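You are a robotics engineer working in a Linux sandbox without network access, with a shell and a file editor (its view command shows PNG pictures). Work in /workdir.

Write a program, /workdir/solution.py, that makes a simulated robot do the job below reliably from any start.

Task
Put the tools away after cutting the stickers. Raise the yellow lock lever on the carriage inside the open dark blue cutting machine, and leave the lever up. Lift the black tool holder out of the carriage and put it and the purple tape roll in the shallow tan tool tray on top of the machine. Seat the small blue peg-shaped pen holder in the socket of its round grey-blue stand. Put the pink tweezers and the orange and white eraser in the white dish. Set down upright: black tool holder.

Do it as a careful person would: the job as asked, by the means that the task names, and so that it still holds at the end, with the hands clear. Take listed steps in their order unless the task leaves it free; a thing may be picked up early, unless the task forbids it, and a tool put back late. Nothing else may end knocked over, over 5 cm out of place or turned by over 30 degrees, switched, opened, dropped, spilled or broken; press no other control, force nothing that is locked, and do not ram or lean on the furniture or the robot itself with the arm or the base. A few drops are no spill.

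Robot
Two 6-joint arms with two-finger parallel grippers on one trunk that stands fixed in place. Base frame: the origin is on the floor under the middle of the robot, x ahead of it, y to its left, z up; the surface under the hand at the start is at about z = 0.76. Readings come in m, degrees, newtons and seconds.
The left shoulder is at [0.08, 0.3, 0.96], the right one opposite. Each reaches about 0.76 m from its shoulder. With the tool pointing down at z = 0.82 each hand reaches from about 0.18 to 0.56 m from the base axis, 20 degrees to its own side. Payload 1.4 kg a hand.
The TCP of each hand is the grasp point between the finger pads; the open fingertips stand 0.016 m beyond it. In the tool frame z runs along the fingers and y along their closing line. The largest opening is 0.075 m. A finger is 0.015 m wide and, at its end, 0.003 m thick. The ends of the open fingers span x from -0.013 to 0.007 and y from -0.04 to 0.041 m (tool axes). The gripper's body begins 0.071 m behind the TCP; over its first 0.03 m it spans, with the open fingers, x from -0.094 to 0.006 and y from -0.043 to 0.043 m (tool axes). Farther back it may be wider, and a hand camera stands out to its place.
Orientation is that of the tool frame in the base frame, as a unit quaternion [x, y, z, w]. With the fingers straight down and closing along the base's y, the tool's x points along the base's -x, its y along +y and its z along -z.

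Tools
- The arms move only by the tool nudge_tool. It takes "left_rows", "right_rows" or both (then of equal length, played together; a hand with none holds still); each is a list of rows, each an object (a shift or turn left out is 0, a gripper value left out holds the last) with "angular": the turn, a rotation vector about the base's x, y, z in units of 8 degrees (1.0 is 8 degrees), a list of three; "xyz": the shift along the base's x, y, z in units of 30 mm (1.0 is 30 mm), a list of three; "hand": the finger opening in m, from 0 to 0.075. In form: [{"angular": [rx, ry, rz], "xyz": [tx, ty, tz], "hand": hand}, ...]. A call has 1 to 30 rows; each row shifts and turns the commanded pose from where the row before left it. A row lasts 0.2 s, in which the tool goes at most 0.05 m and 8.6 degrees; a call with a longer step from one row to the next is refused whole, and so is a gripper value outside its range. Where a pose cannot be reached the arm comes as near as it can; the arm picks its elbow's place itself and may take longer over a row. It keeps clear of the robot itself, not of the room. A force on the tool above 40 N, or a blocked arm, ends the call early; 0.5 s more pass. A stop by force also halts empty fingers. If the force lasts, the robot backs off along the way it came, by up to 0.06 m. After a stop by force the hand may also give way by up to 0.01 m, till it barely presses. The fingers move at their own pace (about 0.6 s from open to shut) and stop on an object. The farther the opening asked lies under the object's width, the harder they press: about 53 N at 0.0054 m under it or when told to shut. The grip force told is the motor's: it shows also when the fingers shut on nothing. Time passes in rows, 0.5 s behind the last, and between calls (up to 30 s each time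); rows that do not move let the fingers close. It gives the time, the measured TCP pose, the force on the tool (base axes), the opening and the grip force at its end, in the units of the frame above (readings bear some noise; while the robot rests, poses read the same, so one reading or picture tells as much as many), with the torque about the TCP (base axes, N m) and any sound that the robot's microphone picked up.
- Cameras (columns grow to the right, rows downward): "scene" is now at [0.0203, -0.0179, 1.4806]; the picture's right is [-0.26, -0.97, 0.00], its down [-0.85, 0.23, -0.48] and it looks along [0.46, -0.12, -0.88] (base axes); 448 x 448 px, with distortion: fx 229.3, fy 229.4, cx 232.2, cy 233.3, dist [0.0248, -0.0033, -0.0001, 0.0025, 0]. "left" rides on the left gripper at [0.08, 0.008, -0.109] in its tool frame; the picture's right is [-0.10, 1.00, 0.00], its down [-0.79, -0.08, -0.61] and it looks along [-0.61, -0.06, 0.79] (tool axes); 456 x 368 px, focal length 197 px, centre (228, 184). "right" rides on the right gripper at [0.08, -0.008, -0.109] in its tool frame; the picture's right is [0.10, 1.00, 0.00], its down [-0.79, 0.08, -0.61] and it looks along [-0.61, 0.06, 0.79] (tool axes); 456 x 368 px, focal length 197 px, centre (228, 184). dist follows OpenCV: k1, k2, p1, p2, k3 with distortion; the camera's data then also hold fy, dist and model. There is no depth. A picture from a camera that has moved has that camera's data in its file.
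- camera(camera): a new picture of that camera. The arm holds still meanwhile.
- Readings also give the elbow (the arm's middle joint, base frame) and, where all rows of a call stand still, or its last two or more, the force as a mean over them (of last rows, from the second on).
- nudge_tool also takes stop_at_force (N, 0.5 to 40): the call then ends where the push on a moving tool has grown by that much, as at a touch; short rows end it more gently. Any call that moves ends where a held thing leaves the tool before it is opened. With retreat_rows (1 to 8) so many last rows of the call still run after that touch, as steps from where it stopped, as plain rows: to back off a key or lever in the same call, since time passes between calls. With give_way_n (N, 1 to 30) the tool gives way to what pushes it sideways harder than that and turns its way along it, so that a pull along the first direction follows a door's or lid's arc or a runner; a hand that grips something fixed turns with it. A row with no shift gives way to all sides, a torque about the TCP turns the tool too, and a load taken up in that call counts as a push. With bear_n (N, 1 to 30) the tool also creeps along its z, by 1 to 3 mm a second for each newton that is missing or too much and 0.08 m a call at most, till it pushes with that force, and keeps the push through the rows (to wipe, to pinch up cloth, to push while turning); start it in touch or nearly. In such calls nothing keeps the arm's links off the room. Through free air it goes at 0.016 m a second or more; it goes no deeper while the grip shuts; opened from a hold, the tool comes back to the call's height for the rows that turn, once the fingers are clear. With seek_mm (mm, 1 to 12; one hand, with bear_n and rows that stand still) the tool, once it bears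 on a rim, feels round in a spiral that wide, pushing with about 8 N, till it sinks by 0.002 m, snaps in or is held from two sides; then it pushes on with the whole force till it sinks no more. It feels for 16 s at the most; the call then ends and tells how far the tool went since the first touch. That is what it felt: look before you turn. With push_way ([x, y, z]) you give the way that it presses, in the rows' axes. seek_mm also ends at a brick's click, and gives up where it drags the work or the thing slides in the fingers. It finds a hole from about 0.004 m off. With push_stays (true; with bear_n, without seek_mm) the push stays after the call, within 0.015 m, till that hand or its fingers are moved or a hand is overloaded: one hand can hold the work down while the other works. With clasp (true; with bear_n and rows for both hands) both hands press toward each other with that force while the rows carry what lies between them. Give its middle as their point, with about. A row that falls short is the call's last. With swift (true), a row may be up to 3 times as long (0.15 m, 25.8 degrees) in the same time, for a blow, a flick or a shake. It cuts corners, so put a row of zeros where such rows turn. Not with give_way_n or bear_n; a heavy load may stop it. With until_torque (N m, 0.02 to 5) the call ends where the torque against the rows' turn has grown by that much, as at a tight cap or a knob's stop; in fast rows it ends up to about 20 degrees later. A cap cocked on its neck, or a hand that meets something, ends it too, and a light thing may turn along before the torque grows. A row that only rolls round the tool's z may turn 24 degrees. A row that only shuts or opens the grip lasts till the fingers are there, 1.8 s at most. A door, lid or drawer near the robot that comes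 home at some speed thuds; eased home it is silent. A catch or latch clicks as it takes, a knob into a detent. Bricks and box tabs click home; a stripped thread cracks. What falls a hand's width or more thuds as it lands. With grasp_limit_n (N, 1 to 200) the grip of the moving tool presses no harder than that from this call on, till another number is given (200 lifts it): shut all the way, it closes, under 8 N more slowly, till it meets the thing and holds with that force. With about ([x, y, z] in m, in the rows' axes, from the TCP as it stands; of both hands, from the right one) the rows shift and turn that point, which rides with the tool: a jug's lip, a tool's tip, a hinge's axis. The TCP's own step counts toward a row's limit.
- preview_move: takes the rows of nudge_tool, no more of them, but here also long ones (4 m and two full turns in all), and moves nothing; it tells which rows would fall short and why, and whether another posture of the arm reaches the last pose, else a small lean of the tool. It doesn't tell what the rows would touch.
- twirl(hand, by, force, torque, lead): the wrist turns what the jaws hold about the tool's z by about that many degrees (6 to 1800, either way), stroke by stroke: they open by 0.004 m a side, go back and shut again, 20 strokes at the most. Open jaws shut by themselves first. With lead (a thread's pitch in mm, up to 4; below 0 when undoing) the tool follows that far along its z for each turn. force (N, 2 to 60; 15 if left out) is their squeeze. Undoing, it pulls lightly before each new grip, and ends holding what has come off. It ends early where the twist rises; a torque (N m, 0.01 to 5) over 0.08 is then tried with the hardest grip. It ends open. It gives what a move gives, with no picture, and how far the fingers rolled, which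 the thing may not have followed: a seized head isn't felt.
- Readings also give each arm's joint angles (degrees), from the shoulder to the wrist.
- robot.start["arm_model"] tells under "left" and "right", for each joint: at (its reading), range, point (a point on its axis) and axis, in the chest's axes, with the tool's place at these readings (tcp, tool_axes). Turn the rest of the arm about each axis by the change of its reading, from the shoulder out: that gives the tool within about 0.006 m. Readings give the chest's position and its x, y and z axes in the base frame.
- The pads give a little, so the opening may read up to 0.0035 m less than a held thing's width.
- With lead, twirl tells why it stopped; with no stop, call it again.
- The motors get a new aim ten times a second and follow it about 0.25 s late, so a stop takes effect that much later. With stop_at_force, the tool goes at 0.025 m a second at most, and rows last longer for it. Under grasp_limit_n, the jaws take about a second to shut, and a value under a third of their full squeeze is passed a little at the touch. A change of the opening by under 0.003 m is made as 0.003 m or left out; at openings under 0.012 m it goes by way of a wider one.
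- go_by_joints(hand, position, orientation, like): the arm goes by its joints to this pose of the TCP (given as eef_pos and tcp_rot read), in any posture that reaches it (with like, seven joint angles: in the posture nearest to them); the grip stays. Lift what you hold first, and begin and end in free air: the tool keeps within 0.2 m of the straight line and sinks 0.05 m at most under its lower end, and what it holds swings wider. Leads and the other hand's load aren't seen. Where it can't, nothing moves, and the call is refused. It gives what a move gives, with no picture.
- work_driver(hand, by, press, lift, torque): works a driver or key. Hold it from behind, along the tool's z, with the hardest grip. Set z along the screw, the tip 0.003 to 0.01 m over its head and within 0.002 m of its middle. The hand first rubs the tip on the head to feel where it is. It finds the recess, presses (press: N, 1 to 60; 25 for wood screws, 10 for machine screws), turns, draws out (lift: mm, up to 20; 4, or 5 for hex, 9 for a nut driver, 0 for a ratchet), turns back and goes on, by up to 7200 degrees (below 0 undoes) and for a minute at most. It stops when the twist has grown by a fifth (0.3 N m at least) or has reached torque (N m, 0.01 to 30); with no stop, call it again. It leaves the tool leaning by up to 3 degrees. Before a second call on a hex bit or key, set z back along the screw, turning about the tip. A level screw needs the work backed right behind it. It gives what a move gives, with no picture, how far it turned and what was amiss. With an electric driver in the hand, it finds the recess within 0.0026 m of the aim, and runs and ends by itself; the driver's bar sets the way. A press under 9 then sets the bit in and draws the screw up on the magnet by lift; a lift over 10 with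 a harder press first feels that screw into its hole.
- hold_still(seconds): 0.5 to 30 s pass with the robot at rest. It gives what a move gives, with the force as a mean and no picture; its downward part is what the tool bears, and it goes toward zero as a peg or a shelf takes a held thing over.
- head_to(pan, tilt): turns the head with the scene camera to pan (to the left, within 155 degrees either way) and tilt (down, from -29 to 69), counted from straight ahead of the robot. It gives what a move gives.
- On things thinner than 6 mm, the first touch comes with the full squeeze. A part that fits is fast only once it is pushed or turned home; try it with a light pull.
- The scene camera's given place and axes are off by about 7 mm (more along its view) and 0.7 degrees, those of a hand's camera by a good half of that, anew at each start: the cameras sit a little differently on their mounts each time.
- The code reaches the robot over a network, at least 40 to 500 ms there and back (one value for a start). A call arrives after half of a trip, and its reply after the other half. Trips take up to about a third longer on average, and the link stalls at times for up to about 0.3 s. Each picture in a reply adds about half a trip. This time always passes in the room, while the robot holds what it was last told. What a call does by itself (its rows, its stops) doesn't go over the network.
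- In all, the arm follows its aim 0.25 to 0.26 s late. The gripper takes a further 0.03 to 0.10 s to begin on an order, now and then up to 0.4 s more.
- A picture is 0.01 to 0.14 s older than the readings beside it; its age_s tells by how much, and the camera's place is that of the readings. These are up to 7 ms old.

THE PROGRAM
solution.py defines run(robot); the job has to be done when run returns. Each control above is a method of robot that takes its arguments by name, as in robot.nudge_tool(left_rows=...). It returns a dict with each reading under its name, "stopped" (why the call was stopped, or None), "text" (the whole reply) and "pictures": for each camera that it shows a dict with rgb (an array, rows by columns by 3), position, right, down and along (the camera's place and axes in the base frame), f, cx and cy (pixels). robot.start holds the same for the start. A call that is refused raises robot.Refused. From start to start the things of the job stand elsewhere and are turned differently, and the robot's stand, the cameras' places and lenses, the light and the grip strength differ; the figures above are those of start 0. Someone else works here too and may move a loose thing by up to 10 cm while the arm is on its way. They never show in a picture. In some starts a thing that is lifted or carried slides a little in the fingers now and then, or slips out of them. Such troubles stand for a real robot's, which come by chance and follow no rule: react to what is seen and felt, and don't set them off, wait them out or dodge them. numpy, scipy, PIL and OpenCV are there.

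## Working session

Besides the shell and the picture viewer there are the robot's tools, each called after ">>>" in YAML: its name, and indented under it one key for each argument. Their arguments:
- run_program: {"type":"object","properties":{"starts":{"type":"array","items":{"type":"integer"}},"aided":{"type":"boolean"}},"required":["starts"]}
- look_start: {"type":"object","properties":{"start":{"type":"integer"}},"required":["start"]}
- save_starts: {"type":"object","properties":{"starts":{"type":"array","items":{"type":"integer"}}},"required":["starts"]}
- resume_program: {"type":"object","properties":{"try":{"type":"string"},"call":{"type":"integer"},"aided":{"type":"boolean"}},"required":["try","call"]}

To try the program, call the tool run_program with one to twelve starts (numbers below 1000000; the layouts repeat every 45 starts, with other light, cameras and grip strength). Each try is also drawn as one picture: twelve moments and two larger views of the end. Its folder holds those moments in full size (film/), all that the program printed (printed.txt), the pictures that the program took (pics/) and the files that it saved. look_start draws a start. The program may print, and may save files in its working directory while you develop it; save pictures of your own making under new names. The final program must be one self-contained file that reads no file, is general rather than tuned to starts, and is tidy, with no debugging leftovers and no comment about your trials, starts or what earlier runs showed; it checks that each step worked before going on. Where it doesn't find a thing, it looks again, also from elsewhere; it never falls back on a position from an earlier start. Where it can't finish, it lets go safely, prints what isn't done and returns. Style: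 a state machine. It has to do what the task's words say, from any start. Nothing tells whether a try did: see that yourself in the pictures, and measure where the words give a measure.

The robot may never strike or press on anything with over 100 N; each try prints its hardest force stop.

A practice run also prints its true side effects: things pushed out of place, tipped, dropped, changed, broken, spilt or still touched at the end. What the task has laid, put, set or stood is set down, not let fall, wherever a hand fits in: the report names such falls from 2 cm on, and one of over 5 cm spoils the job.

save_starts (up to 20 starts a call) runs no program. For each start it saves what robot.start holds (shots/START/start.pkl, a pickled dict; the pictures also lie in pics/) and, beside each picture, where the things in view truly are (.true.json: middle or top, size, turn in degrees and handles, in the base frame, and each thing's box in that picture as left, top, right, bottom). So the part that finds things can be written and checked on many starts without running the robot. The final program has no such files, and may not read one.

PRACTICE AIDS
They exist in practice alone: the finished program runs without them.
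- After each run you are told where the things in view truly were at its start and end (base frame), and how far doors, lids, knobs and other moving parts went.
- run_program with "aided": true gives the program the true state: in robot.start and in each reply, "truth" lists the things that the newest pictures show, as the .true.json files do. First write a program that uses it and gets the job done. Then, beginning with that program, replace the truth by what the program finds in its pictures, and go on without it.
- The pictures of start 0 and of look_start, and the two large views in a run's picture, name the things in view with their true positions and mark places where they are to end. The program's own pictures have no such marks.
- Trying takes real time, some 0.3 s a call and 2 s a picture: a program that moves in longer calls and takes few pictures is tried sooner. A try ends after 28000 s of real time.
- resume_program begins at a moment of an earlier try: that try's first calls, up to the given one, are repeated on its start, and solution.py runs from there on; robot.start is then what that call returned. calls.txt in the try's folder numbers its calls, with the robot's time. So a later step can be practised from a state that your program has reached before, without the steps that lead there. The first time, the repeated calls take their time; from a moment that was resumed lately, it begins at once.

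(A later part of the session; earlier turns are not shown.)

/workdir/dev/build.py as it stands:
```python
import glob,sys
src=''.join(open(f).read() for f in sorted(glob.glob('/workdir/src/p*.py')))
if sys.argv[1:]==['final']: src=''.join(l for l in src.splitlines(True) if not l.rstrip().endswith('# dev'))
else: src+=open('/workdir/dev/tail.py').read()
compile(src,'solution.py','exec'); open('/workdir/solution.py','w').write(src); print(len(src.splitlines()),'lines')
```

```bash
cd /workdir; cat src/p6*.py
```

```text
# ---------------------------------------------------------------- obstacles
# An obstacle is an upright prism: x, y, heading, half length, half width, ring, radius, top.
# It fills all within its radius of a rectangle or, if it is hollow, of a ring round that.

def block(xs, ys, top, place=np.eye(4)):
    middle = apply(place, [np.mean(xs) * MM, np.mean(ys) * MM, 0])
    return (*middle[:2], heading_of(place), (np.ptp(xs) / 2 - 4) * MM, (np.ptp(ys) / 2 - 4) * MM,
            0, 4 * MM, top * MM)


FURNITURE = [
    block((-390, 2000), (-2000, 2000), 760),                                      # table
    block((-203, -50), (-229, 229), 795.5), block((-60, 140), (-230, 230), 792),  # cover, bed
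    block((15, 140), (-230, 230), 886), block((15, 39), (-230, 230), 894),        # tray, its rim
    block((109, 140), (-230, 230), 894), block((15, 140), (206, 267), 895),
    block((15, 140), (-267, -6), 895), block((22, 125), (-225, -28), 927),        # control panel
    block((-70, 0), (230, 267), 845), block((-45, 140), (230, 267), 895),         # side panels
    block((-70, 0), (-267, -230), 845), block((-45, 140), (-267, -230), 895),
    (*SLEEVE[:2], 0, 0, 0, 0, 13 * MM, 0.8335),
]
# The robot's base plate and the arms' feet, in the robot's frame.
ROBOT_STAND = [((-70, 166), (-405, 405), 875), ((0, 130), (240, 360), 1010), ((0, 130), (-360, -240), 1010)]
DISH_SHAPE = np.array([(0, 5), (22, 5), (33, 8), (47, 20), (56, 39), (60, 41)]) * MM


def prisms(sighting):
    """A thing as obstacles."""
    if sighting.kind is DISH:
        return [(*sighting.middle[:2], 0, 0, 0, ring * MM, radius * MM, sighting.pose[2, 3] + top * MM)
                for ring, radius, top in ((0, 40, 6), (48, 8, 15), (53, 5, 27), (57.5, 3, 41))]
    level, rows = frame(yawed(heading_of(sighting.pose))), []
    for part in sighting.kind.parts:
        points = apply(inverse(level) @ sighting.pose, part)
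        middle, half = (points.min(0) + points.max(0)) / 2, np.ptp(points, axis=0) / 2
        radius = half[:2].min()
        rows.append((*apply(level, middle)[:2], heading_of(level), *(half[:2] - radius), 0, radius,
                     middle[2] + half[2]))
    return rows


def gaps(poses, spheres, obstacles):
    """For each pose, the distance of each of the spheres that ride on it to the nearest obstacle."""
    x, y, heading, half_length, half_width, ring, radius, top = np.transpose(obstacles)
    points = apply(poses[..., None, :, :], spheres[:, :3])[..., None]
    x, y, above = points[..., 0, :] - x, points[..., 1, :] - y, points[..., 2, :] - top
    cos, sin = np.cos(heading * DEG), np.sin(heading * DEG)
    beside = abs(np.hypot(np.maximum(abs(x * cos + y * sin) - half_length, 0),
                          np.maximum(abs(y * cos - x * sin) - half_width, 0)) - ring) - radius
    distance = np.hypot(np.maximum(beside, 0), np.maximum(above, 0)) + np.minimum(np.maximum(beside, above), 0)
    return distance.min(-1) - spheres[:, 3]


def hand_spheres(arm, opening):
    """Spheres (x, y, z, radius in the tool frame) that cover the hand, its camera and the wrist."""
    fingers = (((-5, 5), 1.5, 14, 2), ((-14, 4), 2, 4, 3), ((-21, 4), 3, -6, 3), ((-35, 2), 7, -25, 6),
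               ((-48, 0), 11, -45, 9), ((-62, -30, -2), 13, -63, 11))
    rows = [(x, side * (opening / MM / 2 + y), z, radius)
            for xs, y, z, radius in fingers for x in xs for side in (-1, 1)]
    rows += [(x, y, -85, 15) for x in (-80, -44, -8) for y in (-32, 0, 32)]
    rows += [(-44, 0, -120, 33), (-44, 0, -165, 33), (-44, 0, -215, 45), (15, 0, -120, 10), (48, 0, -120, 10),
             (82, 8 * arm.sign, -112, 18)]
    return np.array(rows) * MM


# ---------------------------------------------------------------- planning

class Grip:
    """A way to hold a thing, with lengths in mm and angles in degrees.

    The fingers go round it at the opening and shut on its width, with their tips that far above
    its foot and the pad's point over one of the spots along its x. They come from one of the
    sides; a skew from that side is one that a round thing doesn't mind or a light one turns by.
    In a loose grip the thing may swivel, and it is the pad's point that is so far above its foot.
    """

    def __init__(self, width, opening, tips, force, pad=(-1, 0, 9), spots=(0,), sides=(0,),
                 skews=range(0, 360, 10), rolls=(0,), leans=range(-40, 69, 3), cost=0, loose=False):
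        self.width, self.opening, self.force, self.loose = width * MM, opening * MM, force, loose
        spot, side, skew, lean, roll = np.array(list(product(spots, sides, skews, leans, rolls))).T
        rotation = turn(np.outer(roll, [DEG, 0, 0])) @ aim(0, lean)
        origin = -rotation @ pad * MM
        lowest = np.array([pad]) * MM if loose else cuboid((-7, 7), (-width / 2 - 2, width / 2 + 2), [16])
        origin[:, 2] = tips * MM - (rotation[:, 2] @ lowest.T).min(1)
        place = np.outer(spot, [MM, 0, 0])
        self.tools = frame(yawed(side + skew), place) @ frame(rotation, origin)
        self.holds = inverse(frame(yawed(side), place) @ frame(rotation, origin))
        self.costs = cost + (roll / 10) ** 2 + ((spot - spots[0]) / 20) ** 2
        self.plain = np.nonzero((self.costs == cost) & (skew == 0) & np.isin(lean, leans[::3]))[0]

    def fits(self, opening):
        """Whether shut fingers with this opening have the thing between them."""
        return 0.4 * self.width < opening < self.width + 4 * MM


ROLLS = (-24, -12, 0, 12, 24)
PEG_GRIPS, TOPPLED_GRIPS = ([Grip(17.4, opening, tips, 200, leans=range(-40, 78, 3), cost=cost)
                             for opening, cost in ((40, 0), (29, 2))] for tips in (36, 38))
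SLEEVE_GRIPS = [Grip(17.4, 30, tips, 200, (-1, 0, 10), leans=range(50, 69, 2), cost=cost)
                for tips, cost in ((34.5, 0), (37, 1.5))]
COLLAR_GRIPS = [Grip(27, opening, 31, 20, (-1, 0, 10), leans=range(-175, 180, 5), cost=cost, loose=True)
                for opening, cost in ((46, 0), (37, 2))]
GRIPS = {
    HOLDER: PEG_GRIPS,
    PEN: PEG_GRIPS,
    TAPE: [Grip(45.5, 66, 1.5, 20), Grip(45.5, 58, 1.5, 20, cost=3)],
    TWEEZERS: [Grip(10.5, opening, 0.5, 200, (3, 0, 13), (5, 25, -15, -30, -45), (0, 180), (0,), cost=cost)
               for opening, cost in ((27, 0), (19, 1.5))]
    + [Grip(10.5, 20, 0.5, 200, (3, 0, 13), (20, 5), (0, 180), (0,), (-16, -8, 8, 16), cost=4),
       Grip(10.5, 36, 0.5, 200, (3, 0, 13), (5,), (0, 180), (-35, -20, 20, 35), (-8, 0, 8), cost=6)],
    ERASER: [Grip(22.5, 42, 1.5, 20, (-1, 0, 9), (-4, -16, 14), (0, 180), (0,), ROLLS),
             Grip(61, 75, 1.5, 20, (-1, 0, 9), (1,), (90, 270), (0,), (0,), cost=3),
             Grip(22.5, 50, 1.5, 20, (-1, 0, 9), (-4,), (0, 180), (-25, 25), ROLLS, cost=5)],
}
DRAG_SPOTS = {TWEEZERS: (0, -20, 20, -45, 40), ERASER: (0, -20, 20)}


class Load:
    """A thing in the hand: its grip, and its pose in the tool frame."""

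    def __init__(self, kind, grip, pose):
        self.kind, self.grip, self.pose = kind, grip, pose

    def spheres(self):
        points = apply(self.pose, self.kind.points[::1 + len(self.kind.points) // 40])
        return np.c_[points, np.full(len(points), 2 * MM)]


def spread(centres, tilts=((0, 0),), shifts=((0, 0),)):
    """Poses round the centres at every heading, tilted about and shifted (mm) along their x and y; and their tilts."""
    rows = np.array([(*centre, *shift, 0, *tilt, 0, heading) for centre, shift, tilt, heading
                     in product(centres, shifts, tilts, range(0, 360, 10))])
    poses = frame(yawed(rows[:, 9]), rows[:, :3]) @ frame(turn(rows[:, 6:9] * DEG), rows[:, 3:6] * MM)
    return poses, np.linalg.norm(rows[:, 6:9], axis=1)


def lowered(poses, points, surface):
    """The poses moved down or up until one of the points touches the surface, a function of places."""
    points = apply(poses[:, None], points)
    return moved(poses, np.outer((surface(points) - points[..., 2]).max(1), UP))


def dish_goals(kind, things):
    dish = things[DISH]

    def bowl(points):
        return dish.pose[2, 3] + np.interp(apart(points, dish.middle), *DISH_SHAPE.T, right=0)

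    if kind is TWEEZERS:
        poses = spread([dish.middle], product([0], (-34, -24, -17, -10, 10, 17, 24, 34)),
                       product((-22, 22), (-11, 11)))[0]
    else:
        tilts = [*product((-22, -11, 11, 22), [0]), *product([0], (-44, -33, -22, -11, 0, 11, 22, 33, 44))]
        poses = spread([dish.middle], tilts, [*product([0], (-26, -15, 0, 15, 26)), (-15, 0), (15, 0)])[0]
    poses = lowered(poses, np.linspace(kind.points, kind.points * [0, 1, 1], 12).reshape(-1, 3), bowl)
    falls = np.repeat([0, 7 * MM, 14 * MM], len(poses))
    poses = moved(np.tile(poses, (3, 1, 1)), np.outer(falls, UP))
    costs = (poses[:, 2, 3] - poses[:, 2, 3].min() + falls) / 0.006
    if kind is ERASER and TWEEZERS in things:
        ends = apply((inverse(things[TWEEZERS].pose) @ poses)[:, None], [(-0.03, 0, 0), (0.03, 0, 0)])[..., 1]
        costs += np.maximum(0.025 - abs(ends).min(1) * (ends.prod(1) > 0), 0) / 0.006
    return poses, costs


def goals(kind, things):
    """The poses in which a thing may be let go where it belongs, and a cost for each."""
    if kind is PEN:
        return spread([things[STAND].pose[:3, 3] + 4 * MM * UP])
    if kind is HOLDER:
        spots = [(x, y, TRAY_FLOOR) for x in (0.07, 0.06, 0.053) for y in (0.03, 0.17)]
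        poses, tilts = spread(spots, ((0, 0), (0, -2)))
        return poses, ((0.07 - poses[:, 0, 3]) / 0.01) ** 2 + 2 * tilts
    if kind is TAPE:
        spots = product((0.073, 0.066), (0.045, 0.07, 0.1, 0.13, 0.155), [TRAY_FLOOR])
        poses, tilts = spread(spots, product([0], range(-40, 1, 8)))
        nearest = apply(poses[:, None], kind.points)[..., 0].min(1)
        costs = (tilts / 12) ** 2 + (np.maximum(0.05 - nearest, 0) / 0.003) ** 2 + ((poses[:, 1, 3] - 0.1) / 0.06) ** 2
        if HOLDER in things:
            costs += 50 * (apart(poses[:, :3, 3], things[HOLDER].middle) < 0.074)
        return lowered(poses, kind.points, lambda points: TRAY_FLOOR), costs
    return dish_goals(kind, things)


def spare_poses(kind, things, lying):
    """Poses at free places, for putting a thing down on its way; a peg may have to lie, one on its head by degrees."""
    spots = [(x, y, TABLE) for x in (-0.31, -0.27 - 0.01 * (kind is TWEEZERS)) for y in np.arange(-0.36, 0.37, 0.06)]
    spots += [(x, y, TABLE) for x in (-0.21, -0.14) for y in (-0.4, -0.33, 0.33, 0.4)]
    spots += [(-0.14, y, COVER_TOP) for y in np.arange(-0.15, 0.16, 0.06) if kind is not PEN]
    others = [thing for thing in things.values() if thing.kind is not kind]
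    spots = [spot for spot in spots
             if all(apart(other.middle, spot) > other.kind.radius + kind.radius + 0.03 for other in others)]
    poses = spread(spots)[0][::2]
    if lying:
        tilt, height, _ = kind.rests[2 if things[kind].pose[2, 2] < -0.9 else 1]
        poses = poses[:, None] @ frame(turn([0, tilt * DEG, 0]), [-0.025, 0, height * MM]) @ frame(yawed([0, 180]))
    return poses.reshape(-1, 4, 4)


def raised(arm, poses, height):
    """The poses lifted; far ones are drawn in a little toward the shoulder so as to stay within reach."""
    inward = (arm.shoulder - poses[..., :3, 3]) * [1, 1, 0]
    slant = np.clip(2 * np.linalg.norm(inward, axis=-1, keepdims=True) - 0.8, 0, 0.2)
    return moved(poses, height * (UP + slant * unit(inward)))


def poised(arm, pose):
    """The pose from which the open fingers come down round a thing, within the plane between them."""
    way, across = raised(arm, pose, 0.022)[:3, 3] - pose[:3, 3], pose[:3, 1]
    return moved(pose, way - across * (way @ across))


def withdrawn(poses, length):
    """The poses moved up and back along the fingers."""
    return moved(poses, length * unit(UP - poses[..., :3, 2]))


def rate(arm, poses, opening, obstacles):
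    """What speaks against each tool pose: obstacles, a strained arm, a poor view. Inf rules it out."""
    costs = np.full(len(poses), np.inf)
    within = np.linalg.norm(apply(poses, WRIST) - arm.shoulder, axis=1) < 0.625
    spheres = hand_spheres(arm, opening)
    scale = np.clip(spheres[:, 3], 2 * MM, 6 * MM)
    near = np.nonzero(within & (poses[:, 2, 2] < 0))[0]
    room = gaps(poses[near], spheres, obstacles) / scale
    near, room = near[room.min(1) > -0.3], room[room.min(1) > -0.3]
    if len(near):
        poses, hovering = poses[near], raised(arm, poses[near], 0.04)
        angles, reached = arm.solve(poses, arm.facing(poses))
        above, reached_above = arm.solve(hovering, angles)
        marks = apply(inverse(hovering @ arm.mount)[:, None], np.r_[MACHINE.start, MACHINE.end])
        in_view = (abs(marks[..., :2]) < 0.95 * marks[..., 2:]).all(-1).sum(1)
        lean = np.arccos(np.minimum(-poses[:, 2, 2], 1)) / DEG
        allowed = np.minimum(gaps(arm.as_read(angles)[0], spheres, [block(*ROBOT_STAND[0])]),
                             gaps(withdrawn(poses, 0.05), spheres, obstacles)).min(1) > 0
        cost = (np.exp(-room) @ scale / (2 * MM) + np.maximum(arm.strain(angles), arm.strain(above))
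                + 2 * np.exp(-in_view / 8) + ((lean - 25) / 30) ** 2)
        costs[near] = np.where(reached & reached_above & allowed, cost, np.inf)
    return costs


def viewpoints(arm, point, obstacles):
    """Tool poses from which the hand's camera sees the point from well above, and a cost for each."""
    heading, lean, back = np.array(list(product(range(0, 360, 15), range(10, 71, 12), (0.06, 0.12, 0.19, 0.27)))).T
    height = max(point[2] + 0.12, 0.93 if arm.oriented else 1.0)
    poses = frame(aim(heading, lean), [*point[:2], height] - yawed(heading)[:, :, 0] * back[:, None])
    down = unit(apply(inverse(poses @ arm.mount), point))[:, 1]
    room = gaps(poses, hand_spheres(arm, 0.075), obstacles).min(1)
    sight = frame(origin=np.linspace(point, (poses @ arm.mount)[:, :3, 3], 10)[1:7])
    hidden = (gaps(sight, np.zeros((1, 4)), obstacles) < 0).sum((0, 2))
    return poses, (rate(arm, poses, 0.075, obstacles) + 10 * back + (np.maximum(down - 0.1, -0.1) / 0.4) ** 2
                   + 10 * (abs(down) > 0.55) + 20 * np.maximum(1 - room / 0.03, 0) + 3 * hidden)


def alike(poses, pose):
    """Which of the poses are turned nearly like this one."""
    return np.linalg.norm(twist_between(poses, pose)[:, :3], axis=1) < 25 * DEG


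def plan_poke(arms, way, rolls, obstacles):
    """The arm and the tool's axes that suit best for moving the shut fingertips along a way."""
    heading, lean, roll = np.array(list(product(range(-45, -14, 5), range(49, 77, 3), rolls))).T
    rotations = aim(heading, lean) @ yawed(roll)
    starts, ends = (frame(rotations, point - rotations @ [0, 0, 0.016]) for point in (way[0], way[-1]))
    awkward = (abs(heading + 20) + abs(lean - 55) + abs(roll) / 2) / 10
    costs = [rate(arm, starts, 0, obstacles) + rate(arm, ends, 0, FURNITURE[:3]) + awkward for arm in arms]
    if np.min(costs) == np.inf:
        raise Setback("neither arm reaches the lock lever")
    side, number = np.unravel_index(np.argmin(costs), np.shape(costs))
    return arms[side], rotations[number]


def plan_drag(arms, sighting, obstacles):
    """The arm, its tool pose with the shut fingertips on a flat thing, and the shift that gives it most room."""
    shifts = 0.05 * yawed(np.arange(0, 360, 15))[:, :, 0]
    way = moved(sighting.pose, np.multiply.outer(np.linspace(0, 1, 5), shifts))
    body = np.linspace(sighting.kind.points, sighting.kind.points * [0, 1, 1], 4).reshape(-1, 3)
    room = gaps(way, np.c_[body, np.zeros(len(body))], [row for row in obstacles if row[-1] > TABLE + MM]).min(-1)
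    free = (room >= np.minimum(room[0] - MM, 5 * MM)).all(0) & (way[-1, :, 0, 3] > TABLE_EDGE + 0.04)
    shift = shifts[np.argmax(room[-1] + free)]
    spot, heading, lean = np.array(list(product(DRAG_SPOTS[sighting.kind], range(0, 360, 15), range(-45, 50, 10)))).T
    tops = apply(sighting.pose, np.outer(spot, [MM, 0, 0]) + body[:, 2].max() * UP)
    corners = np.outer(np.sign(lean), [7 * MM, 0, 0]) + [0, 0, 0.016]
    poses = frame(aim(heading, lean), tops) @ frame(origin=-corners)
    costs = [rate(arm, poses, 0, obstacles) + rate(arm, moved(poses, shift), 0, obstacles) + abs(spot) / 15
             for arm in arms]
    if np.min(costs) == np.inf or not free.any():
        raise Setback(f"there is no way to get at the {sighting.kind.name}")
    side, number = np.unravel_index(np.argmin(costs), np.shape(costs))
    return arms[side], poses[number], shift


def plan_release(arm, load, targets, obstacles):
    """The cost and the tool pose of the best way to set the load down at one of the targets."""
    order = np.argsort(targets[1])
    least, best = np.inf, None
    for batch in np.array_split(order, 1 + len(order) // 500):
        if targets[1][batch[0]] + 1 < least:
            poses = targets[0][batch] @ inverse(load.pose)
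            costs = targets[1][batch] + rate(arm, poses, load.grip.width + 8 * MM, obstacles)
            if costs.min() < least:
                least, best = costs.min(), poses[costs.argmin()]
    return least, best


class Plan:
    """Which arm takes a thing, with which tool pose in the thing's frame, and the load that it then has."""

    def __init__(self, arm, tool, load, cost):
        self.arm, self.tool, self.load, self.cost = arm, tool, load, cost


def plan_grasp(arms, sighting, grips, targets, obstacles, target_obstacles, failures):
    """The best plan for taking a thing so that it can be set down at one of the targets, or None.

    It shuns tool poses like those that have failed, and fingertips beyond the table's edge.
    """
    options = []
    for arm, grip in product(arms, grips):
        poses = sighting.pose @ grip.tools
        tips = apply(poses[:, None], cuboid([0], np.array([-0.5, 0.5]) * grip.opening / MM, [16]))
        overhang = ((tips[..., 0] < TABLE_EDGE + 5 * MM) & (tips[..., 2] < TABLE + 0.01)).any(1)
        costs = (grip.costs + rate(arm, poses, grip.opening, obstacles) + 6 * overhang
                 + sum(3 * alike(poses, failure) for failure in failures))
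        options += [Plan(arm, grip.tools[i], Load(sighting.kind, grip, grip.holds[i]), costs[i])
                    for i in np.nonzero(costs < np.inf)[0]]
    least, best, tried = np.inf, None, set()
    for plan in sorted(options, key=lambda option: option.cost):
        key = (plan.arm, plan.load.grip, *np.round(plan.load.pose[:3, 2], 2))
        if key not in tried and plan.cost + 1 < least:
            tried.add(key)
            plan.cost += plan_release(plan.arm, plan.load, targets, target_obstacles)[0]
            if plan.cost < least:
                least, best = plan.cost, plan
    return best


def onward_costs(arms, kind, poses, targets, obstacles, target_obstacles):
    """For each pose of a thing, the cost of taking it from there to one of the targets in a plain grip."""
    costs, grip = np.full(len(poses), np.inf), GRIPS[kind][0]
    for arm, number in product(arms, grip.plain):
        release = plan_release(arm, Load(kind, grip, grip.holds[number]), targets, target_obstacles)[0]
        worth = costs > release + 1
        if worth.any():
            total = release + rate(arm, poses[worth] @ grip.tools[number], grip.opening, obstacles)
            costs[worth] = np.minimum(costs[worth], total)
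    return costs


def plan_route(arm, angles, spheres, obstacles):
    """Postures that take the hand to these joint angles, no higher than it needs to keep clear."""
    ends = np.array([arm.angles, angles])
    poses = arm.as_true(ends)[0]
    best, route = -np.inf, None
    for height in (0, 0.86, 0.9, 0.94, 0.98, 1.02, 1.06, 1.1):
        lifted = moved(poses, np.outer(np.maximum(height - poses[:, 2, 3], 0), UP))
        corners = np.array([ends[0], *(arm.solve(pose, end, elbow=min(end[2], 40 * DEG))[0]
                                       for pose, end in zip(lifted, ends)), ends[1]])
        room = gaps(arm.as_true(np.linspace(corners[:-1], corners[1:], 24, axis=1))[0], spheres, obstacles).min(-1)
        margin = min(room[1].min() - 0.025, room[0].min() - min(room[0, 0], 0.025) + 3 * MM,
                     room[2].min() - min(room[2, -1], 0.025) + 3 * MM)
        if margin > best:
            best, route = margin, corners[1:]
        if margin >= 0:
            break
    if best < -0.02:
        raise Setback(f"the {arm.side} arm has no clear way there")
    return route
```

```bash
cd /workdir; cat dev/faults.json; ls dev/replay.txt 2>&1; python dev/build.py; wc -l solution.py
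```

```text
{"none":{}}
ls: cannot access 'dev/replay.txt': No such file or directory
2188 lines
2188 solution.py
```

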